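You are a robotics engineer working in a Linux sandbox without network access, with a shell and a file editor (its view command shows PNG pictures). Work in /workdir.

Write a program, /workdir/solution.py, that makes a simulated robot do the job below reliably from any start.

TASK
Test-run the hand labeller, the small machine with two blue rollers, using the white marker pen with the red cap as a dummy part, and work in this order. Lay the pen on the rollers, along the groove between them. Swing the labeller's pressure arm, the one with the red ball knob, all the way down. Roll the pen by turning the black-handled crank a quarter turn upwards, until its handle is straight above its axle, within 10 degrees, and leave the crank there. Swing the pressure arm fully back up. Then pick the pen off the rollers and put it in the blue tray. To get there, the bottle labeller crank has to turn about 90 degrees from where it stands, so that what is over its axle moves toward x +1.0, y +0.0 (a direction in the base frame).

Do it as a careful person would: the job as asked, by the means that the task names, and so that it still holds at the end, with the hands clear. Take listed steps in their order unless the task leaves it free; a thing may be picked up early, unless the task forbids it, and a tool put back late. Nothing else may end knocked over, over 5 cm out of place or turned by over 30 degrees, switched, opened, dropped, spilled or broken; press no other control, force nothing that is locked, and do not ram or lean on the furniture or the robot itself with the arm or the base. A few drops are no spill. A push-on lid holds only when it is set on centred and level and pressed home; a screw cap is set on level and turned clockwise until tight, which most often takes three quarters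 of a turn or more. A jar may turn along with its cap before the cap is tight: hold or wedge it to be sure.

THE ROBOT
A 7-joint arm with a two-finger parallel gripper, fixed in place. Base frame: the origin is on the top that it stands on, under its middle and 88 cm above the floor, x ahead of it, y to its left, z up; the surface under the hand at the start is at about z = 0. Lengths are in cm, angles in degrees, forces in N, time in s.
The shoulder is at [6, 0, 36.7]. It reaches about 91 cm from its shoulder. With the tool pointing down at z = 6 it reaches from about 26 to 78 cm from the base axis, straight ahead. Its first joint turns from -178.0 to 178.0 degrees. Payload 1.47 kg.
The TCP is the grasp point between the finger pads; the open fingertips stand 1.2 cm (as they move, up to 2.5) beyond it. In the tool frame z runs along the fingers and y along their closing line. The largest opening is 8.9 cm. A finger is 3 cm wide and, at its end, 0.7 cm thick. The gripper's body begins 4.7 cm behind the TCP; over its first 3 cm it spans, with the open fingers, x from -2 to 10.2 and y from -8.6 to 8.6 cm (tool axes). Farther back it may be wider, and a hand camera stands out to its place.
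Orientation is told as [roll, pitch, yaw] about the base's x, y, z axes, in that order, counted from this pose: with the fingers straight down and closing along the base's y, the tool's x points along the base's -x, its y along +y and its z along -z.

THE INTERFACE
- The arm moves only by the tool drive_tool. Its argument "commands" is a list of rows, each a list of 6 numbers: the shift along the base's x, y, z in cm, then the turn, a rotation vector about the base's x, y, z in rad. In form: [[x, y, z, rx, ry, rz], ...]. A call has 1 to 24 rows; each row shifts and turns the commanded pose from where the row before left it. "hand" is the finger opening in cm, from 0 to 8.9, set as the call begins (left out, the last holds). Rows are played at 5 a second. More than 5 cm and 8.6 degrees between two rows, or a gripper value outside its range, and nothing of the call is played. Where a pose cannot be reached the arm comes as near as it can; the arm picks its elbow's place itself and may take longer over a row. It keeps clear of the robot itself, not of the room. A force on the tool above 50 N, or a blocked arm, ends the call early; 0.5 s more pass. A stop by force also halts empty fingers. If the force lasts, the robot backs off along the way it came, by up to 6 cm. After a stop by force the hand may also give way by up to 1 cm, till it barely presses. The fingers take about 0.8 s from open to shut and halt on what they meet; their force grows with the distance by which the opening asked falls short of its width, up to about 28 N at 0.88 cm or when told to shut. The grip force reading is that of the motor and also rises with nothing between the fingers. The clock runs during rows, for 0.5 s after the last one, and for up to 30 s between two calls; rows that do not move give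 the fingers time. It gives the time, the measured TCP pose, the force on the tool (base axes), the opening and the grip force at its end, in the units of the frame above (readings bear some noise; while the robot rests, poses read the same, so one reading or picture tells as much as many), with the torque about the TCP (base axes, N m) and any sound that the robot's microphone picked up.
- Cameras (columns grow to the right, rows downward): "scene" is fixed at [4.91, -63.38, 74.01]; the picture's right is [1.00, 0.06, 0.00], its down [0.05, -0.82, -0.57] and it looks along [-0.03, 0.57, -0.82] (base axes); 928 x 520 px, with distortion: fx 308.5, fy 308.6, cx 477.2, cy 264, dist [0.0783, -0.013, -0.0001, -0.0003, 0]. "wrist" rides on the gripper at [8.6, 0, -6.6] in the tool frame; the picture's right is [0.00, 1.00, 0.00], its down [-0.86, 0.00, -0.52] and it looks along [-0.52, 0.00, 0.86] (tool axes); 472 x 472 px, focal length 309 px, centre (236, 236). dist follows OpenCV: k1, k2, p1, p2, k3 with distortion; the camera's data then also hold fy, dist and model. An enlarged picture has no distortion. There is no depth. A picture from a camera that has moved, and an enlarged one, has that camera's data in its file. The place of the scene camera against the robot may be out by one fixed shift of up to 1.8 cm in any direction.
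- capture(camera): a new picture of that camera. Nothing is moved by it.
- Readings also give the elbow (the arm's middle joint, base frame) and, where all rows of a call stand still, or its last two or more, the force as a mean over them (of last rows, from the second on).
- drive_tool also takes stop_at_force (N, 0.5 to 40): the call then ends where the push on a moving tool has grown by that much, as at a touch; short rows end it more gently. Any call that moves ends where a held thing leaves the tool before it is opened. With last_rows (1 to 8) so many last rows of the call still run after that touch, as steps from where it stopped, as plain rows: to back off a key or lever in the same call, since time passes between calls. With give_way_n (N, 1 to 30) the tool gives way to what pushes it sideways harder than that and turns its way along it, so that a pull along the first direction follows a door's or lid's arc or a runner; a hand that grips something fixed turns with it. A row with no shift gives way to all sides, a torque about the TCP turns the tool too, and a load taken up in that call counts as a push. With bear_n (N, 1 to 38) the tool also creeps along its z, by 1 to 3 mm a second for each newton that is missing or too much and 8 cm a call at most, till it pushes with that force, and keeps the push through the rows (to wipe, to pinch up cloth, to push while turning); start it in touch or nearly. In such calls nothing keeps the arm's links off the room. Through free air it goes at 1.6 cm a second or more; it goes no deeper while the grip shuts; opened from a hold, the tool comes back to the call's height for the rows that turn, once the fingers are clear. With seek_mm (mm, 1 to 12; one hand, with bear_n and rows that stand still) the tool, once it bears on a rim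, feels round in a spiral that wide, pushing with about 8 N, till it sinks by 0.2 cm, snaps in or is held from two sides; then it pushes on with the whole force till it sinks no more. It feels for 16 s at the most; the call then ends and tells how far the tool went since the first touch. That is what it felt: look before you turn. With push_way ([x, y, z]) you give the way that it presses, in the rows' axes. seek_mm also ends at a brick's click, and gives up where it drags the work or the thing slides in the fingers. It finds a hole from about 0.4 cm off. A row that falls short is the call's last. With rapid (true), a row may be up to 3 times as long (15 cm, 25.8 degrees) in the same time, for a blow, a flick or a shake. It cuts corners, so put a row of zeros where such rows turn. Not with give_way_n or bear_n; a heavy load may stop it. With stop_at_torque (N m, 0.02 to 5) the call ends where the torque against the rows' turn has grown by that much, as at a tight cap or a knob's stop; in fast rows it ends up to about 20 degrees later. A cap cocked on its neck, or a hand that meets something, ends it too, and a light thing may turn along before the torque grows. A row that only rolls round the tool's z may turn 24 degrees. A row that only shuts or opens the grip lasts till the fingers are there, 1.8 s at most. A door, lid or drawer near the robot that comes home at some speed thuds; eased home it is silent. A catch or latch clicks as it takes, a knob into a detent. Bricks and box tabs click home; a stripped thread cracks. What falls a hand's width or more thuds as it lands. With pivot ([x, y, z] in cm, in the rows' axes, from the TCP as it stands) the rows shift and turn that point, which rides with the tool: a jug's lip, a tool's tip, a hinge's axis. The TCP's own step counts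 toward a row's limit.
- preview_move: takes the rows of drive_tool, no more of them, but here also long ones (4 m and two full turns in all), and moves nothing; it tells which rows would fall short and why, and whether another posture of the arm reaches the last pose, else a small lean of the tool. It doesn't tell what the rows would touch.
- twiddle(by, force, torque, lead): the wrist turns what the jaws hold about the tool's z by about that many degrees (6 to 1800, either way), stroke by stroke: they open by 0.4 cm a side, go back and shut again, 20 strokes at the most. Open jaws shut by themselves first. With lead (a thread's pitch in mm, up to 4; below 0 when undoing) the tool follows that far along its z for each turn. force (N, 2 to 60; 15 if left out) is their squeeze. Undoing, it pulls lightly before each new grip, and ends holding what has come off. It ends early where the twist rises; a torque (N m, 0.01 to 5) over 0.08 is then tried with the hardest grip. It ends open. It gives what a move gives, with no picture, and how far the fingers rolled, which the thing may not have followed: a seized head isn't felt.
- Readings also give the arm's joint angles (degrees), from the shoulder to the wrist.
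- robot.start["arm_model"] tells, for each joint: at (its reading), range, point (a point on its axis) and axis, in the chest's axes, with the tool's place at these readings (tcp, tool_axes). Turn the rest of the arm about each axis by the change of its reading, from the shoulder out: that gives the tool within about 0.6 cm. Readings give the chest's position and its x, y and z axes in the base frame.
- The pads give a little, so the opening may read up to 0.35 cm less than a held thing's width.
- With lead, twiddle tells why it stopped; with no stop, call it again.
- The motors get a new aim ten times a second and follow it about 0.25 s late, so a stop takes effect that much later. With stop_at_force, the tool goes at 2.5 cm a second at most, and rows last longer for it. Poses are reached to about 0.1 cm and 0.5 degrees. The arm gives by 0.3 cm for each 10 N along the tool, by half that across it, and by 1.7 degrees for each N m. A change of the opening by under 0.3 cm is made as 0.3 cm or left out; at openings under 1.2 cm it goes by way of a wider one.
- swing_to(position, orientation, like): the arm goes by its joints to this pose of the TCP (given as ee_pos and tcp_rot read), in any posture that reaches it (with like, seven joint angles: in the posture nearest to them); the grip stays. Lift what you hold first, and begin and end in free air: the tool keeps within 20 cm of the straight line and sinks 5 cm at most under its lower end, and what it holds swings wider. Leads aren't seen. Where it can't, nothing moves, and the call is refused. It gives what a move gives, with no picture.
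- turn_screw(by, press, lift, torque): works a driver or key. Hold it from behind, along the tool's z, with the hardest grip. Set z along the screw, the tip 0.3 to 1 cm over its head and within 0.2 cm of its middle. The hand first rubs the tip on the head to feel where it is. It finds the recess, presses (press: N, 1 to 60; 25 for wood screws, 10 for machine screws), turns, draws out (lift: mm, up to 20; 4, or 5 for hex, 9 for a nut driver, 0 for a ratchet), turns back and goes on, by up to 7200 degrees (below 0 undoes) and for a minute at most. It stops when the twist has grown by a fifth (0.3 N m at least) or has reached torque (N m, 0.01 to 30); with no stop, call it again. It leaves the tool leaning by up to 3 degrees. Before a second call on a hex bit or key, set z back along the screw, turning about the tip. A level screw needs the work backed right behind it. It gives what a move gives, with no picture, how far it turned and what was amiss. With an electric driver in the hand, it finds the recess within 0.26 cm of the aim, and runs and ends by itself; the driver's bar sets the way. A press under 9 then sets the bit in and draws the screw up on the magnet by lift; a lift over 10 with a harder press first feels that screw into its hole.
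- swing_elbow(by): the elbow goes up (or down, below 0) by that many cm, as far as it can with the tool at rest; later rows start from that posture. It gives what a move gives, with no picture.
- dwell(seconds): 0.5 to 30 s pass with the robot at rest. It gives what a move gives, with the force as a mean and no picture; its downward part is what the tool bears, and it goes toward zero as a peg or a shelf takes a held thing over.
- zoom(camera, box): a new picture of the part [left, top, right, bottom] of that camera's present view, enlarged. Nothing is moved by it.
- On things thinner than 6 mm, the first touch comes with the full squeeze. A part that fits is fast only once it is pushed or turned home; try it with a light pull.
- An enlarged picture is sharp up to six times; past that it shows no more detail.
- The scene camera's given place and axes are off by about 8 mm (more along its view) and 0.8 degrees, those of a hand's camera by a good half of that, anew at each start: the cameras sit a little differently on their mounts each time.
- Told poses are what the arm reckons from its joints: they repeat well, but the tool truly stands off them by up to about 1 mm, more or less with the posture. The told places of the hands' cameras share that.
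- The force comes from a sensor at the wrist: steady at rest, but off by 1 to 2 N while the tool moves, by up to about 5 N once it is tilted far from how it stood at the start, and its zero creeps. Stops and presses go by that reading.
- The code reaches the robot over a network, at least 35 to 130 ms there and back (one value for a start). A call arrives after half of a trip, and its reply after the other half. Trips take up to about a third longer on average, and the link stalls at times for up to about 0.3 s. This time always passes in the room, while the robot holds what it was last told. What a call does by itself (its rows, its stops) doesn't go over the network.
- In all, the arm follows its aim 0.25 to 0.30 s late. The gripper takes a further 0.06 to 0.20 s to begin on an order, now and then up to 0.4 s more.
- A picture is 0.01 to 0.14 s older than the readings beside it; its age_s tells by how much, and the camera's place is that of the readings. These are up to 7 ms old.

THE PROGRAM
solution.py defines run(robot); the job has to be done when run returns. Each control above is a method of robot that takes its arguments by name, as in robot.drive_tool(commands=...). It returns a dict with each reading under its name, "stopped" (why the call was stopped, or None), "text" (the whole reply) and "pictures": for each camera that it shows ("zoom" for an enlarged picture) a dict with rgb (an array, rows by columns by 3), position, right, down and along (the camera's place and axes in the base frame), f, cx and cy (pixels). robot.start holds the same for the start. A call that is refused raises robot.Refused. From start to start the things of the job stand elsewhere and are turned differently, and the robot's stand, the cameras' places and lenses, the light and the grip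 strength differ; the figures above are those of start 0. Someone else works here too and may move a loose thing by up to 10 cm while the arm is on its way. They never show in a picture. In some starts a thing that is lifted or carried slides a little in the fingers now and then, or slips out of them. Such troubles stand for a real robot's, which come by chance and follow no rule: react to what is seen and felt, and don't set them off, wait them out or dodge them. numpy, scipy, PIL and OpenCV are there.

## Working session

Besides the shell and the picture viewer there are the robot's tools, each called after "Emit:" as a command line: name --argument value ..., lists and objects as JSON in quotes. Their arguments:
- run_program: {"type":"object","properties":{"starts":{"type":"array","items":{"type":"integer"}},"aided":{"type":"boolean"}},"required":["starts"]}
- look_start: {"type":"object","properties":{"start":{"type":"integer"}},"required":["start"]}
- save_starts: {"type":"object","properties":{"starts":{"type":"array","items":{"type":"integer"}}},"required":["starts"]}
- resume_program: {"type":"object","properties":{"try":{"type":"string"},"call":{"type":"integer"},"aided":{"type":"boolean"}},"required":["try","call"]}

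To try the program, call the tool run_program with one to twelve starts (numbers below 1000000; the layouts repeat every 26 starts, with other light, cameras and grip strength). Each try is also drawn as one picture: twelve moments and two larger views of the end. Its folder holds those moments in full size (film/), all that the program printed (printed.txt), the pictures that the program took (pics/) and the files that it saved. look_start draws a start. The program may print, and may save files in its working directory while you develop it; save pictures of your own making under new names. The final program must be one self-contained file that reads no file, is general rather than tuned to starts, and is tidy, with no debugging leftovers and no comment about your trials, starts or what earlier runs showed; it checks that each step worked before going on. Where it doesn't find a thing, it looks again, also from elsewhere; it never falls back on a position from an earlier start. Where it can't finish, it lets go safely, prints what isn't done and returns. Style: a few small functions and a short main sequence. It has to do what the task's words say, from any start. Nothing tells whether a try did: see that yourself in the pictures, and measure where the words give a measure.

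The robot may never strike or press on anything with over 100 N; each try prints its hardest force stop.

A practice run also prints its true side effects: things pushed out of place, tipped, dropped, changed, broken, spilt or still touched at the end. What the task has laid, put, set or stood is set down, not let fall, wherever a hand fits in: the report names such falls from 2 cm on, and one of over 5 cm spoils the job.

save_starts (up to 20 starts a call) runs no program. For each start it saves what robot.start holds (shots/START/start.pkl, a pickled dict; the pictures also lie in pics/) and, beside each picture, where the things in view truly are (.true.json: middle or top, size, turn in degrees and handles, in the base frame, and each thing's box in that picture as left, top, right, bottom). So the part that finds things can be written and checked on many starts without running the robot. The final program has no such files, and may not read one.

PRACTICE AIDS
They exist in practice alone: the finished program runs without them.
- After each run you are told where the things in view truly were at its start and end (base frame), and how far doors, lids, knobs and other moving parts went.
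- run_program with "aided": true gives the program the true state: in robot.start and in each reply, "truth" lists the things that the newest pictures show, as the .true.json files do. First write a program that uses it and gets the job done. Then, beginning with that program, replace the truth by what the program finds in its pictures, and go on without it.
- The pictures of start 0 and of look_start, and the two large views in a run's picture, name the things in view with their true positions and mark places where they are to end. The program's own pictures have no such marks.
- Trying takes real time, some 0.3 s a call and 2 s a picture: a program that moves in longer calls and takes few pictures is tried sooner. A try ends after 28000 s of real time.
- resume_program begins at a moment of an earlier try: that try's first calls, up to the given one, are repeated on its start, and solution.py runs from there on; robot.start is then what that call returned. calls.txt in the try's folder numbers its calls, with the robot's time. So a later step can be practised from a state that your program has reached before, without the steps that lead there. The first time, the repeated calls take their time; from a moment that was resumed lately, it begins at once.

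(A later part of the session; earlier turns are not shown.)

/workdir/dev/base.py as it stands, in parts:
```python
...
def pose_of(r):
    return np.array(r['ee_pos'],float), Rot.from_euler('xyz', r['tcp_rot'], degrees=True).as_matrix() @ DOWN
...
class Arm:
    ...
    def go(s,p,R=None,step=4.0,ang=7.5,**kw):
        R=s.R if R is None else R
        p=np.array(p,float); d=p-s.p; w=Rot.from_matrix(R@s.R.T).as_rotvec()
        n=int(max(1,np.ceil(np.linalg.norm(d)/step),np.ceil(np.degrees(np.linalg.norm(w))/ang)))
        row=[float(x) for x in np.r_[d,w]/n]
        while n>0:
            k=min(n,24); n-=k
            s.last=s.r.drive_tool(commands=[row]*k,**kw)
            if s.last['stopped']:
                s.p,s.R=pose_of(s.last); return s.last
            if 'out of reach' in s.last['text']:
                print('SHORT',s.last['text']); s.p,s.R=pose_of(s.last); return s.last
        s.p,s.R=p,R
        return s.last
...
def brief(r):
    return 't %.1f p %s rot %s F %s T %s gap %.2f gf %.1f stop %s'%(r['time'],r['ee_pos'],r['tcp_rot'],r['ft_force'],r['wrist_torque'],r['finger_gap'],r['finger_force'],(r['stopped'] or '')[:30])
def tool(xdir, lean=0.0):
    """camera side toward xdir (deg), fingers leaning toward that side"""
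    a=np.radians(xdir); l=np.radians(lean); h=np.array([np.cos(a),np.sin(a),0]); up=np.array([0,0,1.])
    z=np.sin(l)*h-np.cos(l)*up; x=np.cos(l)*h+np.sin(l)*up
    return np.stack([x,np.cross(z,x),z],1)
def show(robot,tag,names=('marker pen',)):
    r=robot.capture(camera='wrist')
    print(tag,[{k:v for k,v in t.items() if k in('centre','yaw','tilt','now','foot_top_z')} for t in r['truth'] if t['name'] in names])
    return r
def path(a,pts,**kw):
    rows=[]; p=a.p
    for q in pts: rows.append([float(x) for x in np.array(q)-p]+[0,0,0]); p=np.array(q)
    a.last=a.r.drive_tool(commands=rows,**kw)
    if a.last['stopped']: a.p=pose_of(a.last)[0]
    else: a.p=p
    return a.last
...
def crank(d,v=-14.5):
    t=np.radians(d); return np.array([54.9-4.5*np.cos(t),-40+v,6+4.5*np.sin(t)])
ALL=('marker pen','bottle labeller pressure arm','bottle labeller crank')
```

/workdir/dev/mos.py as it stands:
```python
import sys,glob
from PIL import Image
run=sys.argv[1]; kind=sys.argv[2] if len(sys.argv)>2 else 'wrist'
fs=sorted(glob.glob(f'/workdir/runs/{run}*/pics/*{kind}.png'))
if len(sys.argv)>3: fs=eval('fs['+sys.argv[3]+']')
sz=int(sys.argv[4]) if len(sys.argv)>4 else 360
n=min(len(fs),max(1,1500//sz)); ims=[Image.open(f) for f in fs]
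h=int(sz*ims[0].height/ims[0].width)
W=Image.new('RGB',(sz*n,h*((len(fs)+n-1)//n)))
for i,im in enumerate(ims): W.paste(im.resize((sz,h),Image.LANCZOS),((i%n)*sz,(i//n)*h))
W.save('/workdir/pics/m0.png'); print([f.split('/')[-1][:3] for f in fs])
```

Emit:
resume_program --try "008_start0" --call 63 --aided true

```text
start 0: the program ran to its end; ended at 191 s after 52 calls; force stops 0; side effects: none; picture: runs/010_start0/film.png
truly, at the start (base frame, cm): marker pen middle [40.2, -47.2, 0.9], turned -12.0 degrees; bottle labeller rollers top [57.0, -40.0, 6.7], turned -90.0 degrees; bottle labeller pressure arm middle [64.2, -40.0, 20.6], turned to -0.0 degrees (shut 0.0, open 85.0); bottle labeller crank middle [54.0, -43.8, 6.0], turned to 90.0 degrees (shut 0.0, open 360.0); catch tray middle [6.2, -68.1, 2.5], turned 158.0 degrees; bottle cap middle [28.0, -30.0, 9.3], turned -61.0 degrees; bottle cap middle [20.0, -21.0, 9.3], turned 155.0 degrees; pill bottle middle [20.0, -39.0, 4.9], turned -40.0 degrees; vial crimper lever middle [52.8, -17.4, 30.0], turned to -0.0 degrees (shut 0.0, open 70.0); pill bottle middle [28.0, -30.0, 4.9], turned -61.0 degrees
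truly, at the end (base frame, cm): marker pen middle [57.1, -39.9, 6.8], turned 90.0 degrees; bottle labeller rollers top [57.0, -40.0, 6.7], turned -90.0 degrees; bottle labeller pressure arm middle [64.2, -40.0, 20.6], turned to -0.0 degrees (shut 0.0, open 85.0); bottle labeller crank middle [54.8, -43.8, 6.9], turned to 174.7 degrees (shut 0.0, open 360.0); catch tray middle [6.2, -68.1, 2.5], turned 158.0 degrees; bottle labeller idle roller middle [59.1, -40.0, 6.0], turned to -67.2 degrees (shut 0.0, open 360.0); label roll middle [71.5, -40.0, 5.0], turned 144.0 degrees; desiccant canister middle [36.0, -25.4, 1.0], turned 16.0 degrees; vial crimper ram middle [54.5, -11.0, 16.6], slid to -0.0 (shut 0.0, open 4.5); desiccant canister middle [36.1, -20.9, 1.0], turned -162.0 degrees; bottle cap middle [28.0, -30.0, 9.3], turned -61.0 degrees; pill bottle middle [28.0, -30.0, 4.9], turned -61.0 degrees; desiccant canister middle [35.8, -16.5, 1.0], turned -107.0 degrees; syrup filler stroke dial middle [70.5, -66.9, 9.0], turned to 90.0 degrees (shut 0.0, open 180.0); pill bottle middle [20.0, -39.0, 4.9], turned -40.0 degrees; bottle cap middle [20.0, -21.0, 9.3], turned 155.0 degrees
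truly, parts that move: bottle labeller pressure arm turns from 0 (shut) to 85 (open) degrees: -0 at the start, -0 to -0 on the way, -0 at the end; bottle labeller crank turns from 0 (shut) to 360 (open) degrees: 90 at the start, 90 to 178.1 on the way, 174.7 at the end; vial crimper lever turns from 0 (shut) to 70 (open) degrees: -0 at the start, -0 to -0 on the way, -0 at the end; bottle labeller idle roller turns from 0 (shut) to 360 (open) degrees: -72.8 at the start, -73.7 to -66 on the way, -67.2 at the end; syrup filler stroke dial turns from 0 (shut) to 180 (open) degrees: 90 at the start, 90 to 90 on the way, 90 at the end; vial crimper ram slides from 0 (shut) to 45 (open) mm: -0 at the start, -0 to -0 on the way, -0 at the end
-- 4.3 10.0 1.3
p [57.06, -35.71, 10.09] F [0.1, 0.3, 0.4] gap 1.22 gf 0 
p [57.1, -35.77, 10.3] F [-0.5, -0.5, 1.9] gap 0.00 gf 23  the held thing left th
p [57.12, -35.78, 11.78] F [0.0, -0.2, -0.2] gap 0.00 gf 23 
up [{'centre': [57.0, -40.1, 6.9], 'yaw': 90.0, 'tilt': 72, 'foot_top_z': [5.5, 8.2]}]
p [57.11, -35.76, 11.77] F [0.2, -0.2, -0.1] gap 0.00 gf 23 
later [{'centre': [57.0, -40.1, 6.9], 'yaw': 90.0, 'tilt': 72, 'foot_top_z': [5.5, 8.2]}]
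back [{'centre': [57.0, -40.1, 6.9], 'yaw': 90.0, 'tilt': 72, 'foot_top_z': [5.5, 8.2]}]
-- 4.3 9.75 1.3
p [57.12, -35.76, 10.1] F [-0.3, 0.0, 0.6] gap 1.29 gf 0 
p [57.17, -35.84, 10.25] F [-0.2, -0.4, 3.4] gap 0.00 gf 22 
p [57.07, -35.8, 10.77] F [0.1, -0.2, 0.2] gap 0.00 gf 22  the held thing left th
up [{'centre': [57.0, -40.1, 6.9], 'yaw': 90.0, 'tilt': 65, 'foot_top_z': [5.5, 8.3]}]
p [57.07, -35.78, 10.77] F [0.0, -0.4, 0.1] gap 0.00 gf 23 
later [{'centre': [57.0, -40.1, 6.9], 'yaw': 90.0, 'tilt': 65, 'foot_top_z': [5.5, 8.3]}]
back [{'centre': [57.0, -40.1, 6.9], 'yaw': 90.0, 'tilt': 65, 'foot_top_z': [5.5, 8.3]}]
-- 4.3 9.5 1.3
p [56.98, -35.71, 9.7] F [-1.8, 1.4, 2.9] gap 1.33 gf 1 
p [57.02, -35.79, 10.08] F [-3.8, 1.4, 9.3] gap 0.37 gf 25 
p [56.93, -35.65, 11.48] F [0.5, 0.0, -0.4] gap 0.37 gf 26 
up [{'centre': [56.9, -40.0, 8.3], 'yaw': 90.0, 'tilt': 75, 'foot_top_z': [7.1, 9.6]}]
p [56.94, -35.65, 11.47] F [-0.1, 0.1, 0.0] gap 0.00 gf 22 
later [{'centre': [57.1, -39.9, 6.8], 'yaw': 90.0, 'tilt': 23, 'foot_top_z': [5.5, 8.2]}]
back [{'centre': [57.1, -39.9, 6.8], 'yaw': 90.0, 'tilt': 23, 'foot_top_z': [5.5, 8.2]}]
-- 3.6 9.75 1.3
p [57.0, -36.41, 9.93] F [-0.4, 0.4, 2.7] gap 1.29 gf 0 
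p [56.96, -36.47, 10.03] F [-1.4, 0.9, 4.9] gap 0.00 gf 22 
p [56.94, -36.41, 10.66] F [-0.2, 0.1, 0.1] gap 0.00 gf 23  the held thing left th
up [{'centre': [57.1, -39.9, 6.8], 'yaw': 90.0, 'tilt': 14, 'foot_top_z': [5.6, 8.0]}]
p [56.93, -36.41, 10.64] F [-0.4, 0.0, 0.1] gap 0.00 gf 23 
later [{'centre': [57.1, -39.9, 6.8], 'yaw': 90.0, 'tilt': 14, 'foot_top_z': [5.6, 8.0]}]
back [{'centre': [57.1, -39.9, 6.8], 'yaw': 90.0, 'tilt': 14, 'foot_top_z': [5.6, 8.0]}]
```

```bash
cd /workdir; python3 dev/mos.py 010 zoom 1:5 750; cp pics/m0.png pics/m1.png; python3 dev/mos.py 010 zoom 0:1 472
```

```text
['084', '093', '107', '121']
['083']
```

View /workdir/pics/m1.png

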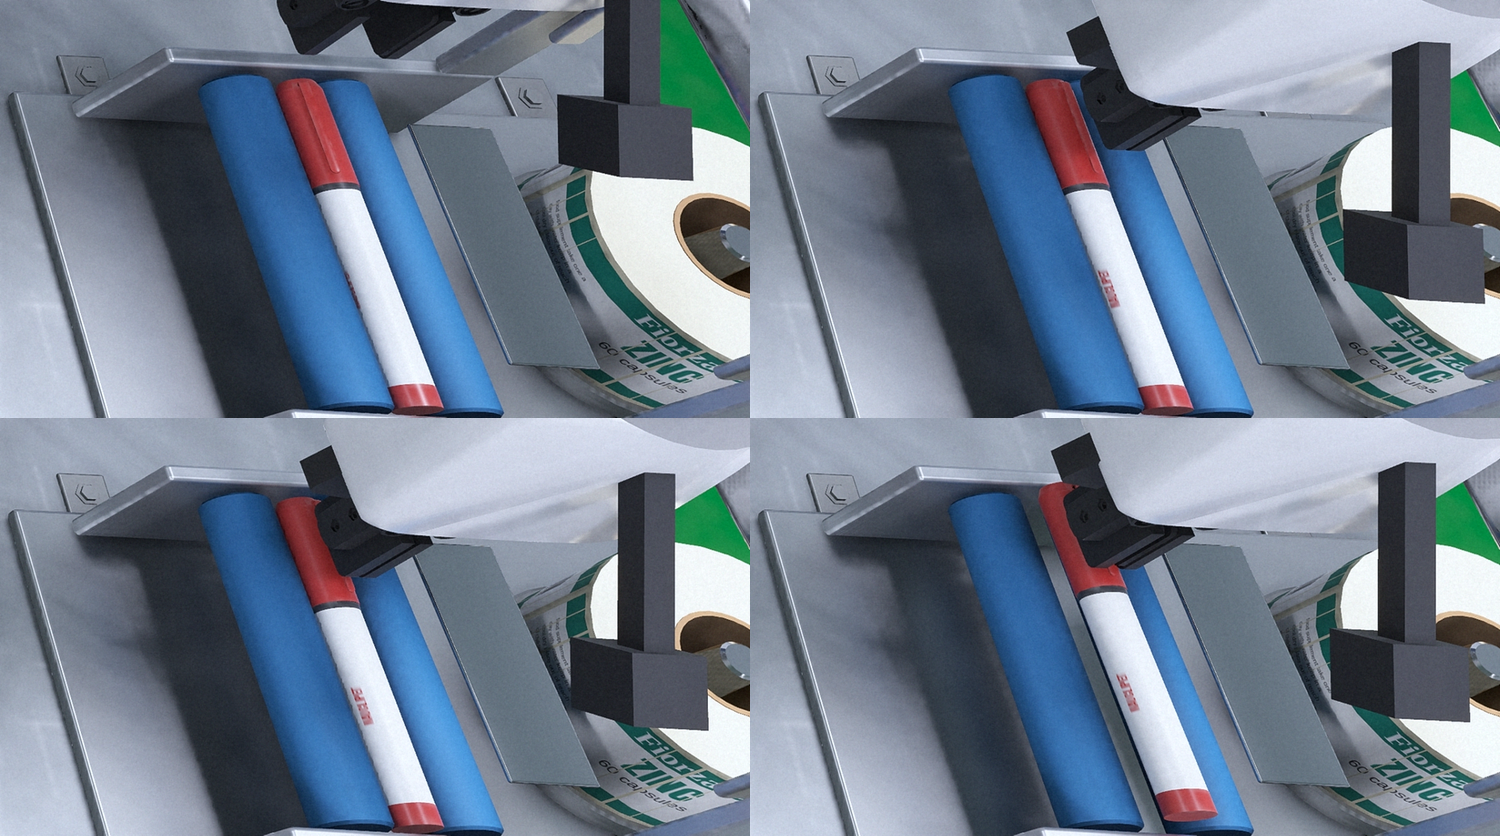

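View /workdir/pics/m0.png

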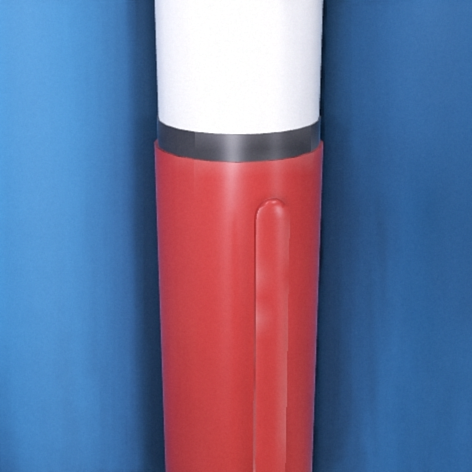

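```bash
cd /workdir; cat >> dev/base.py <<'E'
def short(r): return 'p %s F %s gap %.2f gf %.0f %s'%(r['ee_pos'],r['ft_force'],r['finger_gap'],r['finger_force'],(r['stopped'] or '')[17:40])
E
cat dev/base.py > solution.py; cat >> solution.py <<'E'
def run(robot):
    r=robot.dwell(seconds=0.5); robot.start.update(r)
    a=Arm(robot); R=a.R; c=a.p.copy()
    robot.drive_tool(commands=[[0]*6]*2,hand=2.3)
    print('table',short(a.go([c[0],c[1],2.0],R,step=.1,stop_at_force=3)))
    for z,g in ((3.45,0),(3.55,0),(3.62,0),(3.7,0),(3.78,0),(3.62,1.2),(3.7,1.2),(3.78,1.2)):
        r=robot.dwell(seconds=.5); a.p=pose_of(r)[0]
        a.go([c[0],c[1],z],R,hand=2.3); r=robot.drive_tool(commands=[[0]*6]*2)
        print('--',z,g,r['ee_pos'][2],short(robot.drive_tool(commands=[[0]*6]*4,hand=g)))
        r=a.go([c[0],c[1],z+.8],R,step=.2); print(short(r))
        r=robot.dwell(seconds=4); print(short(r))
        if r['finger_gap']>1.25: a.go([c[0],c[1],z],R,step=.3)
        robot.drive_tool(commands=[[0]*6]*2,hand=2.3)
E
```

```text
(no output)
```

Emit:
resume_program --try "006_start0" --call 3

```text
start 0: the program ran to its end; ended at 110 s after 61 calls; force stops 0; side effects: none; picture: runs/011_start0/film.png
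truly, at the start (base frame, cm): marker pen middle [40.2, -47.2, 0.9], turned -12.0 degrees; bottle labeller rollers top [57.0, -40.0, 6.7], turned -90.0 degrees; bottle labeller pressure arm middle [64.2, -40.0, 20.6], turned to -0.0 degrees (shut 0.0, open 85.0); bottle labeller crank middle [54.0, -43.8, 6.0], turned to 90.0 degrees (shut 0.0, open 360.0); catch tray middle [6.2, -68.1, 2.5], turned 158.0 degrees; bottle cap middle [28.0, -30.0, 9.3], turned -61.0 degrees; bottle cap middle [20.0, -21.0, 9.3], turned 155.0 degrees; pill bottle middle [20.0, -39.0, 4.9], turned -40.0 degrees; vial crimper lever middle [52.8, -17.4, 30.0], turned to -0.0 degrees (shut 0.0, open 70.0); pill bottle middle [28.0, -30.0, 4.9], turned -61.0 degrees
truly, at the end (base frame, cm): marker pen middle [40.2, -47.3, 0.9], turned -11.0 degrees; bottle labeller pressure arm middle [64.2, -40.0, 20.6], turned to -0.0 degrees (shut 0.0, open 85.0); bottle labeller crank middle [54.0, -43.8, 6.0], turned to 90.0 degrees (shut 0.0, open 360.0); catch tray middle [6.2, -68.1, 2.5], turned 158.0 degrees; bottle labeller idle roller middle [59.1, -40.0, 6.0], turned to 0.0 degrees (shut 0.0, open 360.0); pill bottle middle [28.0, -30.0, 4.9], turned -61.0 degrees; bottle cap middle [28.0, -30.0, 9.3], turned -61.0 degrees; pill bottle middle [20.0, -39.0, 4.9], turned -40.0 degrees; desiccant canister middle [36.0, -25.4, 1.0], turned 16.0 degrees; desiccant canister middle [36.1, -20.9, 1.0], turned -162.0 degrees; desiccant canister middle [35.8, -16.5, 1.0], turned -107.0 degrees; label roll middle [71.5, -40.0, 5.0], turned 144.0 degrees; pill bottle middle [20.0, -21.0, 4.9], turned 155.0 degrees; bottle cap middle [20.0, -21.0, 9.3], turned 155.0 degrees; syrup filler stroke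 dial middle [70.5, -66.9, 9.0], turned to 90.0 degrees (shut 0.0, open 180.0); vial crimper ram middle [54.5, -11.0, 16.6], slid to -0.0 (shut 0.0, open 4.5)
truly, parts that move: bottle labeller pressure arm turns from 0 (shut) to 85 (open) degrees: -0 at the start, -0 to -0 on the way, -0 at the end; bottle labeller crank turns from 0 (shut) to 360 (open) degrees: 90 at the start, 90 to 90 on the way, 90 at the end; vial crimper lever turns from 0 (shut) to 70 (open) degrees: -0 at the start, -0 to -0 on the way, -0 at the end; bottle labeller idle roller turns from 0 (shut) to 360 (open) degrees: 0 at the start, 0 to 0 on the way, 0 at the end; syrup filler stroke dial turns from 0 (shut) to 180 (open) degrees: 90 at the start, 90 to 90 on the way, 90 at the end; vial crimper ram slides from 0 (shut) to 45 (open) mm: -0 at the start, -0 to -0 on the way, -0 at the end
table p [40.23, -47.11, 2.46] F [0.1, 0.3, 0.2] gap 2.28 gf 1  the force on the tool 
-- 3.45 0 3.42 p [40.22, -47.11, 3.41] F [0.3, 0.1, 0.1] gap 1.60 gf 28 
p [40.21, -47.13, 4.21] F [-0.1, 0.1, -0.1] gap 1.60 gf 28 
p [40.22, -47.14, 4.2] F [-0.2, 0.1, -0.2] gap 1.60 gf 28 
-- 3.55 0 3.54 p [40.22, -47.15, 3.53] F [0.0, 0.1, 0.2] gap 1.53 gf 28 
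p [40.2, -47.12, 4.34] F [0.3, -0.1, -0.2] gap 1.53 gf 28 
p [40.2, -47.12, 4.33] F [0.5, 0.1, 0.0] gap 1.53 gf 28 
-- 3.62 0 3.59 p [40.31, -47.27, 4.06] F [-0.7, -0.6, 5.9] gap 0.00 gf 23 
p [40.2, -47.02, 4.38] F [-0.2, 0.7, -0.3] gap 0.00 gf 22 
p [40.21, -47.06, 4.41] F [-0.1, 0.4, -0.2] gap 0.00 gf 23 
-- 3.7 0 3.73 p [40.32, -47.25, 4.06] F [-0.5, -0.2, 4.8] gap 0.00 gf 22 
p [40.23, -47.09, 4.37] F [0.2, 0.2, 0.2] gap 0.00 gf 22  the held thing left th
p [40.19, -47.1, 4.39] F [0.0, 0.2, -0.1] gap 0.00 gf 23 
-- 3.78 0 3.75 p [40.31, -47.23, 4.07] F [-0.9, 0.3, 4.0] gap 0.00 gf 21 
p [40.16, -47.09, 4.13] F [-0.2, 0.1, -0.1] gap 0.00 gf 23  the held thing left th
p [40.21, -47.09, 4.15] F [-0.2, 0.1, 0.0] gap 0.00 gf 23 
-- 3.62 1.2 3.6 p [40.17, -47.15, 3.74] F [-0.1, 0.1, 2.4] gap 1.29 gf 1  the held thing left th
p [40.12, -47.19, 4.58] F [-0.3, 0.0, 0.0] gap 1.22 gf 0 
p [40.13, -47.18, 4.56] F [-0.4, 0.1, 0.2] gap 1.22 gf 0 
-- 3.7 1.2 3.66 p [40.31, -47.28, 3.99] F [0.4, -1.6, 4.3] gap 1.19 gf 1 
p [40.23, -47.09, 4.5] F [0.5, -0.3, 0.2] gap 1.19 gf 0 
p [40.24, -47.1, 4.5] F [0.3, -0.2, 0.1] gap 1.19 gf 0 
-- 3.78 1.2 3.77 p [40.23, -47.13, 3.82] F [-0.3, -0.6, 1.7] gap 1.19 gf 0 
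p [40.22, -47.06, 4.55] F [-0.5, 0.2, 0.4] gap 1.19 gf 0 
p [40.23, -47.07, 4.54] F [-0.2, -0.1, 0.1] gap 1.19 gf 0
```

```bash
cd /workdir; cat dev/base.py > solution.py; cat >> solution.py <<'E'
def run(robot):
    r=robot.dwell(seconds=0.5); robot.start.update(r)
    a=Arm(robot); R=tool(-90)
    for u,v,zc,g0 in ((56.7,4.3,8.4,1.85),(56.55,4.3,7.8,1.85),(56.55,0,7.8,1.8)):
        print('--',u,v,zc,g0)
        r=robot.dwell(seconds=.5); a.p=pose_of(r)[0]
        a.go([56.95,-40+v,10.6],R,hand=g0); robot.drive_tool(commands=[[0]*6]*2)
        print(short(a.go([56.95,-40+v,9.6],R,step=.2)))
        a.go([u,-40+v,zc],R,step=.15); r=robot.dwell(seconds=.6); print(brief(r))
        print(brief(robot.drive_tool(commands=[[0]*6]*4,hand=0)))
        print(short(a.go([56.95,-40+v,9.7],R,step=.2)))
        r=a.go([56.95,-40+v,10.8],R,step=.3); print(short(r))
        r=robot.dwell(seconds=4); print(short(r))
        show(robot,'up',ALL)
        if r['finger_gap']>.2:
            a.go([56.95,-40+v,9.8 if r['finger_gap']>1 else 10.2],R,step=.3)
        robot.drive_tool(commands=[[0]*6]*2,hand=2.1); a.go([57.0,-40+v,10.6],R)
E
```

```text
(no output)
```

Emit:
resume_program --try "008_start0" --call 63 --aided true

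```text
start 0: the program ran to its end; ended at 156 s after 42 calls; force stops 0; side effects: none; picture: runs/012_start0/film.png
truly, at the start (base frame, cm): marker pen middle [40.2, -47.2, 0.9], turned -12.0 degrees; bottle labeller rollers top [57.0, -40.0, 6.7], turned -90.0 degrees; bottle labeller pressure arm middle [64.2, -40.0, 20.6], turned to -0.0 degrees (shut 0.0, open 85.0); bottle labeller crank middle [54.0, -43.8, 6.0], turned to 90.0 degrees (shut 0.0, open 360.0); catch tray middle [6.2, -68.1, 2.5], turned 158.0 degrees; bottle cap middle [28.0, -30.0, 9.3], turned -61.0 degrees; bottle cap middle [20.0, -21.0, 9.3], turned 155.0 degrees; pill bottle middle [20.0, -39.0, 4.9], turned -40.0 degrees; vial crimper lever middle [52.8, -17.4, 30.0], turned to -0.0 degrees (shut 0.0, open 70.0); pill bottle middle [28.0, -30.0, 4.9], turned -61.0 degrees
truly, at the end (base frame, cm): marker pen middle [57.0, -40.0, 6.9], turned 90.0 degrees; bottle labeller rollers top [57.0, -40.0, 6.7], turned -90.0 degrees; bottle labeller pressure arm middle [64.2, -40.0, 20.6], turned to -0.0 degrees (shut 0.0, open 85.0); bottle labeller crank middle [54.8, -43.8, 6.9], turned to 177.2 degrees (shut 0.0, open 360.0); catch tray middle [6.2, -68.1, 2.5], turned 158.0 degrees; bottle labeller idle roller middle [59.1, -40.0, 6.0], turned to -61.7 degrees (shut 0.0, open 360.0); label roll middle [71.5, -40.0, 5.0], turned 144.0 degrees; desiccant canister middle [36.0, -25.4, 1.0], turned 16.0 degrees; vial crimper ram middle [54.5, -11.0, 16.6], slid to -0.0 (shut 0.0, open 4.5); desiccant canister middle [36.1, -20.9, 1.0], turned -162.0 degrees; syrup filler stroke dial middle [70.5, -66.9, 9.0], turned to 90.0 degrees (shut 0.0, open 180.0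); bottle cap middle [28.0, -30.0, 9.3], turned -61.0 degrees; pill bottle middle [28.0, -30.0, 4.9], turned -61.0 degrees; desiccant canister middle [35.8, -16.5, 1.0], turned -107.0 degrees; pill bottle middle [20.0, -39.0, 4.9], turned -40.0 degrees; bottle cap middle [20.0, -21.0, 9.3], turned 155.0 degrees
truly, parts that move: bottle labeller pressure arm turns from 0 (shut) to 85 (open) degrees: -0 at the start, -0 to -0 on the way, -0 at the end; bottle labeller crank turns from 0 (shut) to 360 (open) degrees: 90 at the start, 90 to 178.1 on the way, 177.2 at the end; vial crimper lever turns from 0 (shut) to 70 (open) degrees: -0 at the start, -0 to -0 on the way, -0 at the end; bottle labeller idle roller turns from 0 (shut) to 360 (open) degrees: -72.8 at the start, -74.3 to -59.2 on the way, -61.7 at the end; syrup filler stroke dial turns from 0 (shut) to 180 (open) degrees: 90 at the start, 90 to 90 on the way, 90 at the end; vial crimper ram slides from 0 (shut) to 45 (open) mm: -0 at the start, -0 to -0 on the way, -0 at the end
-- 56.7 4.3 8.4 1.85
p [56.99, -35.76, 9.69] F [0.6, -0.6, 0.6] gap 1.84 gf 0 
t 95.7 p [57.08, -35.77, 9.5] rot [-0.4, 0.4, 89.9] F [-2.0, 3.3, 15.4] T [0.15, 0.14, -0.01] gap 1.90 gf 0.8 stop 
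t 97.5 p [56.96, -35.76, 9.49] rot [-0.2, 0.6, 90.0] F [-2.9, 2.6, 15.2] T [0.15, 0.18, 0.0] gap 1.53 gf 28.4 stop 
p [56.99, -35.87, 10.08] F [-1.9, 0.0, 5.2] gap 0.37 gf 26 
p [57.04, -35.73, 10.9] F [0.1, 0.0, -0.6] gap 0.37 gf 25 
p [57.04, -35.74, 10.9] F [-0.2, 0.1, -0.5] gap 0.37 gf 26 
up [{'centre': [57.0, -40.0, 7.8], 'yaw': 90.0, 'tilt': 76, 'foot_top_z': [6.6, 9.1]}, {'centre': [64.2, -40.0, 20.6], 'now': -0.0}, {'centre': [54.8, -43.8, 6.9], 'now': 177.1}]
-- 56.55 4.3 7.8 1.85
p [56.96, -35.69, 9.71] F [-0.7, 0.0, 1.8] gap 1.80 gf 0 
t 118.5 p [57.07, -35.75, 9.42] rot [-0.3, 0.6, 90.0] F [-5.0, 5.3, 25.0] T [0.18, 0.24, -0.01] gap 2.01 gf 3.1 stop 
t 120.1 p [56.94, -35.8, 9.46] rot [-0.5, 0.5, 90.0] F [-8.6, 6.6, 27.2] T [0.25, 0.2, -0.01] gap 1.53 gf 26.7 stop 
p [56.97, -35.74, 10.0] F [-2.2, 0.8, 5.5] gap 0.37 gf 25 
p [56.94, -35.68, 10.78] F [-0.4, 0.1, -0.5] gap 0.37 gf 26 
p [56.95, -35.69, 10.76] F [0.0, 0.1, 0.0] gap 0.37 gf 25 
up [{'centre': [57.0, -40.0, 7.7], 'yaw': 89.0, 'tilt': 79, 'foot_top_z': [6.5, 8.9]}, {'centre': [64.2, -40.0, 20.6], 'now': -0.0}, {'centre': [54.8, -43.8, 6.9], 'now': 177.2}]
-- 56.55 0 7.8 1.8
p [57.0, -40.02, 9.67] F [-0.9, 0.7, 2.6] gap 1.80 gf 0 
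t 142.5 p [57.1, -40.07, 9.39] rot [-0.3, 0.2, 89.8] F [-3.5, 5.1, 22.0] T [0.21, 0.2, 0.03] gap 1.97 gf 0.7 stop 
t 144.6 p [56.95, -40.09, 9.43] rot [-0.3, 0.3, 89.9] F [-6.3, 5.9, 23.4] T [0.3, 0.07, -0.04] gap 1.39 gf 28.0 stop 
p [56.99, -40.07, 10.0] F [-0.3, 0.3, 1.4] gap 0.00 gf 21 : the held thing left t
p [56.96, -40.09, 10.67] F [0.1, -0.2, 0.0] gap 0.00 gf 23  the held thing left th
p [56.96, -40.09, 10.67] F [-0.1, 0.0, 0.2] gap 0.00 gf 23 
up [{'centre': [57.0, -40.0, 6.9], 'yaw': 90.0, 'tilt': 73, 'foot_top_z': [5.5, 8.3]}, {'centre': [64.2, -40.0, 20.6], 'now': -0.0}, {'centre': [54.8, -43.8, 6.9], 'now': 177.2}]
```

```bash
cd /workdir; cat dev/base.py > solution.py; cat >> solution.py <<'E'
def run(robot):
    r=robot.dwell(seconds=0.5); robot.start.update(r)
    a=Arm(robot); c=np.array([40.22,-47.12,0]); h=np.array([np.cos(np.radians(-12)),np.sin(np.radians(-12)),0])
    for lean in (15,30,45):
        R=tool(168,lean); p=c-(2.3*R[:,2]-1.3*R[:,0]); p[2]=0
        r=robot.dwell(seconds=.5); a.p,a.R=pose_of(r)
        a.go(p+[0,0,5],R,hand=2.3)
        r=a.go(p+[0,0,1.5],R,step=.15,stop_at_force=3); r=robot.dwell(seconds=.5); print('LEAN',lean,'table',short(r)); z0=r['ee_pos'][2]
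        for dz in (.86,1.05,1.15,1.25,1.35):
            r=robot.dwell(seconds=.5); a.p=pose_of(r)[0]; z=z0+dz
            a.go(p+[0,0,z],R,hand=2.3); r=robot.drive_tool(commands=[[0]*6]*2)
            q=robot.drive_tool(commands=[[0]*6]*4,hand=0)
            print('--',round(r['ee_pos'][2]-z0,2),short(q))
            if q['finger_gap']<1.2: 
                robot.drive_tool(commands=[[0]*6]*2,hand=2.3); break
            r=a.go(p+[0,0,z+.8],R,step=.2)
            r=robot.dwell(seconds=3); print('     ',short(r))
            if r['finger_gap']>1.25: a.go(p+[0,0,z],R,step=.3)
            robot.drive_tool(commands=[[0]*6]*2,hand=2.3)
E
```

```text
(no output)
```

Emit:
resume_program --try "006_start0" --call 3

```text
start 0: the program ran to its end; ended at 57 s after 36 calls; force stops 0; side effects: marker is still touched; picture: runs/013_start0/film.png
truly, at the start (base frame, cm): marker pen middle [40.2, -47.2, 0.9], turned -12.0 degrees; bottle labeller rollers top [57.0, -40.0, 6.7], turned -90.0 degrees; bottle labeller pressure arm middle [64.2, -40.0, 20.6], turned to -0.0 degrees (shut 0.0, open 85.0); bottle labeller crank middle [54.0, -43.8, 6.0], turned to 90.0 degrees (shut 0.0, open 360.0); catch tray middle [6.2, -68.1, 2.5], turned 158.0 degrees; bottle cap middle [28.0, -30.0, 9.3], turned -61.0 degrees; bottle cap middle [20.0, -21.0, 9.3], turned 155.0 degrees; pill bottle middle [20.0, -39.0, 4.9], turned -40.0 degrees; vial crimper lever middle [52.8, -17.4, 30.0], turned to -0.0 degrees (shut 0.0, open 70.0); pill bottle middle [28.0, -30.0, 4.9], turned -61.0 degrees
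truly, at the end (base frame, cm): marker pen middle [39.9, -47.8, 0.8], turned -13.0 degrees; bottle labeller rollers top [57.0, -40.0, 6.7], turned -90.0 degrees; bottle labeller pressure arm middle [64.2, -40.0, 20.6], turned to -0.0 degrees (shut 0.0, open 85.0); bottle labeller crank middle [54.0, -43.8, 6.0], turned to 90.0 degrees (shut 0.0, open 360.0); catch tray middle [6.2, -68.1, 2.5], turned 158.0 degrees; bottle labeller idle roller middle [59.1, -40.0, 6.0], turned to 0.0 degrees (shut 0.0, open 360.0); pill bottle middle [28.0, -30.0, 4.9], turned -61.0 degrees; bottle cap middle [28.0, -30.0, 9.3], turned -61.0 degrees; pill bottle middle [20.0, -39.0, 4.9], turned -40.0 degrees; desiccant canister middle [36.0, -25.4, 1.0], turned 16.0 degrees; desiccant canister middle [36.1, -20.9, 1.0], turned -162.0 degrees; desiccant canister middle [35.8, -16.5, 1.0], turned -107.0 degrees; pill bottle middle [20.0, -21.0, 4.9], turned 155.0 degrees; bottle cap middle [20.0, -21.0, 9.3], turned 155.0 degrees; syrup filler stroke dial middle [70.5, -66.9, 9.0], turned to 90.0 degrees (shut 0.0, open 180.0); vial crimper ram middle [54.5, -11.0, 16.6], slid to -0.0 (shut 0.0, open 4.5)
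truly, parts that move: bottle labeller pressure arm turns from 0 (shut) to 85 (open) degrees: -0 at the start, -0 to -0 on the way, -0 at the end; bottle labeller crank turns from 0 (shut) to 360 (open) degrees: 90 at the start, 90 to 90 on the way, 90 at the end; vial crimper lever turns from 0 (shut) to 70 (open) degrees: -0 at the start, -0 to -0 on the way, -0 at the end; bottle labeller idle roller turns from 0 (shut) to 360 (open) degrees: 0 at the start, 0 to 0 on the way, 0 at the end; syrup filler stroke dial turns from 0 (shut) to 180 (open) degrees: 90 at the start, 90 to 90 on the way, 90 at the end; vial crimper ram slides from 0 (shut) to 45 (open) mm: -0 at the start, -0 to -0 on the way, -0 at the end
LEAN 15 table p [39.63, -47.0, 2.77] F [-0.6, 0.1, -0.1] gap 2.28 gf 0 
-- 0.82 p [39.6, -46.99, 3.59] F [-0.4, 0.1, -0.2] gap 1.63 gf 28 
      p [39.61, -47.02, 4.38] F [-0.3, 0.3, -0.5] gap 1.63 gf 28 
-- 1.14 p [39.69, -47.26, 4.35] F [-0.9, -0.2, 7.1] gap 0.00 gf 22 
LEAN 30 table p [40.13, -46.93, 4.39] F [-0.1, -0.3, 0.9] gap 2.31 gf 0 
-- 0.86 p [40.22, -47.14, 5.24] F [-0.2, 0.2, 0.5] gap 0.00 gf 23 
SHORT time: 46.2
ee_pos: [40.54, -47.14, 5.08]
tcp_rot: [-0.2, 38.7, -12.3]
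ft_force: [-0.7, 0.6, -0.6]
wrist_torque: [-0.06, -0.03, 0.03]
finger_gap: 2.28
finger_force: 0.1
joint angles: [-43.8, 85.5, -5.2, 26.2, -15.5, 101.2, 148.0]
elbow: [27.09, -20.82, 33.8]
out of reach, approached as far as the arm can: row 2 (row 2: the arm is stretched; short by 0.4 cm and 6.0 degrees)
joints allow a turn about the tool's z of: [30.0, -320.0]
chest position: [-0.01, -0.0, 36.69]
chest axes: [[1.0, 0.0001, 0.0], [-0.0001, 1.0, 0.0], [0.0, 0.0, 1.0]]
SHORT time: 48.6
ee_pos: [40.33, -46.73, 4.42]
tcp_rot: [-0.1, 39.9, -11.8]
ft_force: [0.2, -0.7, 1.8]
wrist_torque: [-0.06, -0.03, 0.0]
finger_gap: 2.31
finger_force: 0.5
joint angles: [-41.1, 88.5, -17.4, 23.0, -4.5, 102.5, 145.2]
elbow: [27.1, -20.49, 32.41]
out of reach, approached as far as the arm can: row 9 (row 9: the arm is stretched; short by 0.3 cm and 0.0 degrees)
joints allow a turn about the tool's z of: [30.0, -320.0]
chest position: [-0.01, -0.0, 36.69]
chest axes: [[1.0, 0.0, 0.0], [0.0, 1.0, 0.0], [0.0, 0.0, 1.0]]
LEAN 45 table p [40.32, -46.72, 4.41] F [0.2, -0.4, 2.3] gap 2.31 gf 1 
SHORT time: 51.7
ee_pos: [40.31, -46.72, 4.41]
tcp_rot: [0.0, 40.0, -11.8]
ft_force: [0.1, -0.6, 1.9]
wrist_torque: [-0.06, -0.01, 0.0]
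finger_gap: 2.31
finger_force: 0.6
joint angles: [-41.1, 88.5, -17.4, 23.0, -4.5, 102.5, 145.2]
elbow: [27.1, -20.49, 32.41]
out of reach, approached as far as the arm can: row 1 (row 1: the arm is stretched; short by 1.2 cm and 5.0 degrees)
joints allow a turn about the tool's z of: [30.0, -320.0]
chest position: [-0.01, -0.0, 36.69]
chest axes: [[1.0, 0.0, 0.0], [0.0, 1.0, 0.0], [0.0, 0.0, 1.0]]
-- 0.0 p [40.27, -46.69, 4.47] F [-0.1, -0.1, 4.3] gap 0.00 gf 22
```

```bash
cd /workdir; sed -i "s/print('SHORT',s.last\['text'\])/print('SHORT',s.last['ee_pos'])/" dev/base.py; cat dev/base.py > solution.py; cat >> solution.py <<'E'
def run(robot):
    r=robot.dwell(seconds=0.5); robot.start.update(r)
    a=Arm(robot); c=np.array([40.22,-47.12,0])
    a.go([40.2,-47.1,20]); a.go(a.p,tool(-102)); a.go(a.p,tool(-12))
    for lean in (20,30,42):
        R=tool(-12,lean); p=c-(2.3*R[:,2]-1.3*R[:,0]); p[2]=0
        r=robot.dwell(seconds=.5); a.p,a.R=pose_of(r)
        a.go(p+[0,0,5],R,hand=2.6)
        r=a.go(p+[0,0,2.0],R,step=.15,stop_at_force=3); r=robot.dwell(seconds=.5); print('LEAN',lean,'table',short(r)); z0=r['ee_pos'][2]
        for dz in (.9,1.05,1.13,1.21,1.29,1.37):
            r=robot.dwell(seconds=.5); a.p=pose_of(r)[0]; z=z0+dz
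            a.go(p+[0,0,z],R,hand=2.6); r=robot.drive_tool(commands=[[0]*6]*2)
            r=robot.drive_tool(commands=[[0,0,z-r['ee_pos'][2],0,0,0],[0]*6])
            q=robot.drive_tool(commands=[[0]*6]*4,hand=0)
            print('--',round(r['ee_pos'][2]-z0,2),short(q))
            if q['finger_gap']<1.2: 
                robot.drive_tool(commands=[[0]*6]*2,hand=2.6); break
            r=a.go(p+[0,0,z+.8],R,step=.2)
            r=robot.dwell(seconds=3); print('     ',short(r))
            if r['finger_gap']>1.25: a.go(p+[0,0,z],R,step=.3)
            robot.drive_tool(commands=[[0]*6]*2,hand=2.6)
E
```

```text
(no output)
```

Emit:
resume_program --try "006_start0" --call 3

```text
start 0: the program ran to its end; ended at 125 s after 79 calls; force stops 0; side effects: none; picture: runs/014_start0/film.png
truly, at the start (base frame, cm): marker pen middle [40.2, -47.2, 0.9], turned -12.0 degrees; bottle labeller rollers top [57.0, -40.0, 6.7], turned -90.0 degrees; bottle labeller pressure arm middle [64.2, -40.0, 20.6], turned to -0.0 degrees (shut 0.0, open 85.0); bottle labeller crank middle [54.0, -43.8, 6.0], turned to 90.0 degrees (shut 0.0, open 360.0); catch tray middle [6.2, -68.1, 2.5], turned 158.0 degrees; bottle cap middle [28.0, -30.0, 9.3], turned -61.0 degrees; bottle cap middle [20.0, -21.0, 9.3], turned 155.0 degrees; pill bottle middle [20.0, -39.0, 4.9], turned -40.0 degrees; vial crimper lever middle [52.8, -17.4, 30.0], turned to -0.0 degrees (shut 0.0, open 70.0); pill bottle middle [28.0, -30.0, 4.9], turned -61.0 degrees
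truly, at the end (base frame, cm): marker pen middle [40.2, -47.3, 0.8], turned -12.0 degrees; bottle labeller rollers top [57.0, -40.0, 6.7], turned -90.0 degrees; bottle labeller pressure arm middle [64.2, -40.0, 20.6], turned to -0.0 degrees (shut 0.0, open 85.0); bottle labeller crank middle [54.0, -43.8, 6.0], turned to 90.0 degrees (shut 0.0, open 360.0); catch tray middle [6.2, -68.1, 2.5], turned 158.0 degrees; bottle labeller idle roller middle [59.1, -40.0, 6.0], turned to 0.0 degrees (shut 0.0, open 360.0); pill bottle middle [20.0, -39.0, 4.9], turned -40.0 degrees; bottle cap middle [28.0, -30.0, 9.3], turned -61.0 degrees; desiccant canister middle [36.0, -25.4, 1.0], turned 16.0 degrees; desiccant canister middle [36.1, -20.9, 1.0], turned -162.0 degrees; desiccant canister middle [35.8, -16.5, 1.0], turned -107.0 degrees; label roll middle [71.5, -40.0, 5.0], turned 144.0 degrees; pill bottle middle [20.0, -21.0, 4.9], turned 155.0 degrees; bottle cap middle [20.0, -21.0, 9.3], turned 155.0 degrees; syrup filler stroke dial middle [70.5, -66.9, 9.0], turned to 90.0 degrees (shut 0.0, open 180.0); vial crimper ram middle [54.5, -11.0, 16.6], slid to -0.0 (shut 0.0, open 4.5)
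truly, parts that move: bottle labeller pressure arm turns from 0 (shut) to 85 (open) degrees: -0 at the start, -0 to -0 on the way, -0 at the end; bottle labeller crank turns from 0 (shut) to 360 (open) degrees: 90 at the start, 90 to 90 on the way, 90 at the end; vial crimper lever turns from 0 (shut) to 70 (open) degrees: -0 at the start, -0 to -0 on the way, -0 at the end; bottle labeller idle roller turns from 0 (shut) to 360 (open) degrees: 0 at the start, 0 to 0 on the way, 0 at the end; syrup filler stroke dial turns from 0 (shut) to 180 (open) degrees: 90 at the start, 90 to 90 on the way, 90 at the end; vial crimper ram slides from 0 (shut) to 45 (open) mm: -0 at the start, -0 to -0 on the way, -0 at the end
LEAN 20 table p [40.67, -47.23, 2.84] F [0.2, 0.3, 0.9] gap 2.55 gf 0 
-- 0.88 p [40.64, -47.16, 3.71] F [0.1, 0.0, 0.3] gap 1.63 gf 27 
      p [40.67, -47.11, 4.53] F [0.6, -0.1, 0.0] gap 1.63 gf 29 
-- 1.07 p [40.65, -47.2, 3.9] F [0.3, -0.2, 0.4] gap 1.53 gf 28 
      p [40.67, -47.17, 4.67] F [0.4, 0.1, 0.0] gap 1.53 gf 28 
-- 1.14 p [40.73, -47.38, 4.42] F [-0.6, 1.2, 6.9] gap 0.00 gf 22 
LEAN 30 table p [40.12, -46.95, 4.35] F [0.2, -0.6, 1.4] gap 2.58 gf 0 
-- 0.86 p [40.23, -47.15, 5.31] F [0.2, 0.1, 0.1] gap 0.00 gf 23 
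LEAN 42 table p [39.67, -46.99, 2.87] F [0.1, 0.3, 0.6] gap 2.58 gf 0 
-- 0.93 p [39.66, -46.94, 3.79] F [0.4, 0.2, 0.5] gap 1.60 gf 28 
      p [39.65, -47.0, 4.55] F [0.3, -0.2, 0.3] gap 1.60 gf 29 
-- 0.98 p [39.63, -46.97, 3.84] F [0.2, -0.1, 0.5] gap 1.56 gf 28 
      p [39.66, -47.0, 4.65] F [-0.2, -0.4, 0.5] gap 1.56 gf 28 
-- 1.07 p [39.64, -46.97, 3.93] F [0.2, 0.0, 0.8] gap 1.53 gf 28 
      p [39.65, -46.99, 4.74] F [0.2, -0.3, 0.5] gap 1.53 gf 28 
-- 1.29 p [39.75, -47.05, 4.45] F [-0.6, 1.1, 5.8] gap 0.00 gf 22
```

```bash
cd /workdir; cat dev/base.py > solution.py; cat >> solution.py <<'E'
def run(robot):
    r=robot.dwell(seconds=0.5); robot.start.update(r)
    a=Arm(robot); R=tool(90)
    a.go([46,-40,14],R); a.go([46,-40,12],R); a.go([56.9,-40,12],R,step=2)
    a.go([56.9,-39.95,9.75],R,step=.4); show(robot,'held')
    robot.drive_tool(commands=[[0]*6]*3,hand=2.4)
    a.go([56.9,-40,11.5],R); show(robot,'laid')
    a.go([46,-40,13],R); a.go([46,-45,18],tool(180)); 
    h=np.array([0,-1.,0]); z=np.array([.64,0,-.77]); R=np.stack([h,np.cross(z,h),z],1)
    a.go(crank(0)-12*z,R,hand=4.5)
    a.go(crank(0)-1.0*z,R,step=2)
    robot.drive_tool(commands=[[0]*6]*2,hand=2.55)
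    for d in range(0,90,10):
        path(a,[crank(d+k)-1.0*z for k in(5,10)])
        show(robot,'crank',('marker pen','bottle labeller crank','bottle labeller idle roller'))
E
```

```text
(no output)
```

Emit:
resume_program --try "006_start0" --call 6 --aided true

```text
start 0: the program ran to its end; ended at 38 s after 32 calls; force stops 0; side effects: labeller crank is still touched; marker was dropped, not set down; marker pen was let fall 12 cm into its place; picture: runs/015_start0/film.png
truly, at the start (base frame, cm): marker pen middle [40.2, -47.2, 0.9], turned -12.0 degrees; bottle labeller rollers top [57.0, -40.0, 6.7], turned -90.0 degrees; bottle labeller pressure arm middle [64.2, -40.0, 20.6], turned to -0.0 degrees (shut 0.0, open 85.0); bottle labeller crank middle [54.0, -43.8, 6.0], turned to 90.0 degrees (shut 0.0, open 360.0); catch tray middle [6.2, -68.1, 2.5], turned 158.0 degrees; bottle cap middle [28.0, -30.0, 9.3], turned -61.0 degrees; bottle cap middle [20.0, -21.0, 9.3], turned 155.0 degrees; pill bottle middle [20.0, -39.0, 4.9], turned -40.0 degrees; vial crimper lever middle [52.8, -17.4, 30.0], turned to -0.0 degrees (shut 0.0, open 70.0); pill bottle middle [28.0, -30.0, 4.9], turned -61.0 degrees
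truly, at the end (base frame, cm): marker pen middle [45.8, -41.3, 1.0], turned -86.0 degrees; bottle labeller pressure arm middle [64.2, -40.0, 20.6], turned to -0.0 degrees (shut 0.0, open 85.0); bottle labeller crank middle [54.9, -43.8, 6.9], turned to 177.6 degrees (shut 0.0, open 360.0); catch tray middle [6.2, -68.1, 2.5], turned 158.0 degrees; bottle labeller idle roller middle [59.1, -40.0, 6.0], turned to 0.0 degrees (shut 0.0, open 360.0); syrup filler stroke dial middle [70.5, -66.9, 9.0], turned to 90.0 degrees (shut 0.0, open 180.0); label roll middle [71.5, -40.0, 5.0], turned 144.0 degrees; desiccant canister middle [36.0, -25.4, 1.0], turned 16.0 degrees; bottle cap middle [28.0, -30.0, 9.3], turned -61.0 degrees; pill bottle middle [28.0, -30.0, 4.9], turned -61.0 degrees; pill bottle middle [20.0, -39.0, 4.9], turned -40.0 degrees; desiccant canister middle [36.1, -20.9, 1.0], turned -162.0 degrees; vial crimper lever middle [52.8, -17.4, 30.0], turned to -0.0 degrees (shut 0.0, open 70.0); desiccant canister middle [35.8, -16.5, 1.0], turned -107.0 degrees
truly, parts that move: bottle labeller pressure arm turns from 0 (shut) to 85 (open) degrees: -0 at the start, -0 to -0 on the way, -0 at the end; bottle labeller crank turns from 0 (shut) to 360 (open) degrees: 90 at the start, 90 to 177.6 on the way, 177.6 at the end; vial crimper lever turns from 0 (shut) to 70 (open) degrees: -0 at the start, -0 to -0 on the way, -0 at the end; bottle labeller idle roller turns from 0 (shut) to 360 (open) degrees: 0 at the start, 0 to 0 on the way, 0 at the end; syrup filler stroke dial turns from 0 (shut) to 180 (open) degrees: 90 at the start, 90 to 90 on the way, 90 at the end; vial crimper ram slides from 0 (shut) to 45 (open) mm: 0 at the start, 0 to 0 on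 the way, 0 at the end
held [{'centre': [45.3, -41.4, 14.4], 'yaw': -84.0, 'tilt': 3, 'foot_top_z': [13.2, 15.6]}]
laid [{'centre': [45.8, -41.3, 1.0], 'yaw': -86.0, 'tilt': 54, 'foot_top_z': [-0.4, 2.4]}]
SHORT [45.52, -41.57, 17.35]
crank [{'centre': [45.8, -41.3, 1.0], 'yaw': -86.0, 'tilt': 54, 'foot_top_z': [-0.4, 2.4]}, {'centre': [54.0, -43.8, 6.1], 'now': 93.3}, {'centre': [59.1, -40.0, 6.0], 'now': 0.0}]
crank [{'centre': [45.8, -41.3, 1.0], 'yaw': -86.0, 'tilt': 54, 'foot_top_z': [-0.4, 2.4]}, {'centre': [54.0, -43.8, 6.2], 'now': 102.0}, {'centre': [59.1, -40.0, 6.0], 'now': 0.0}]
crank [{'centre': [45.8, -41.3, 1.0], 'yaw': -86.0, 'tilt': 54, 'foot_top_z': [-0.4, 2.4]}, {'centre': [54.1, -43.8, 6.4], 'now': 113.6}, {'centre': [59.1, -40.0, 6.0], 'now': 0.0}]
crank [{'centre': [45.8, -41.3, 1.0], 'yaw': -86.0, 'tilt': 54, 'foot_top_z': [-0.4, 2.4]}, {'centre': [54.2, -43.8, 6.5], 'now': 125.0}, {'centre': [59.1, -40.0, 6.0], 'now': 0.0}]
crank [{'centre': [45.8, -41.3, 1.0], 'yaw': -86.0, 'tilt': 54, 'foot_top_z': [-0.4, 2.4]}, {'centre': [54.3, -43.8, 6.7], 'now': 136.7}, {'centre': [59.1, -40.0, 6.0], 'now': 0.0}]
crank [{'centre': [45.8, -41.3, 1.0], 'yaw': -86.0, 'tilt': 54, 'foot_top_z': [-0.4, 2.4]}, {'centre': [54.4, -43.8, 6.8], 'now': 147.5}, {'centre': [59.1, -40.0, 6.0], 'now': 0.0}]
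crank [{'centre': [45.8, -41.3, 1.0], 'yaw': -86.0, 'tilt': 54, 'foot_top_z': [-0.4, 2.4]}, {'centre': [54.6, -43.8, 6.8], 'now': 158.0}, {'centre': [59.1, -40.0, 6.0], 'now': 0.0}]
crank [{'centre': [45.8, -41.3, 1.0], 'yaw': -86.0, 'tilt': 54, 'foot_top_z': [-0.4, 2.4]}, {'centre': [54.7, -43.8, 6.9], 'now': 167.7}, {'centre': [59.1, -40.0, 6.0], 'now': 0.0}]
crank [{'centre': [45.8, -41.3, 1.0], 'yaw': -86.0, 'tilt': 54, 'foot_top_z': [-0.4, 2.4]}, {'centre': [54.9, -43.8, 6.9], 'now': 177.6}, {'centre': [59.1, -40.0, 6.0], 'now': 0.0}]
```

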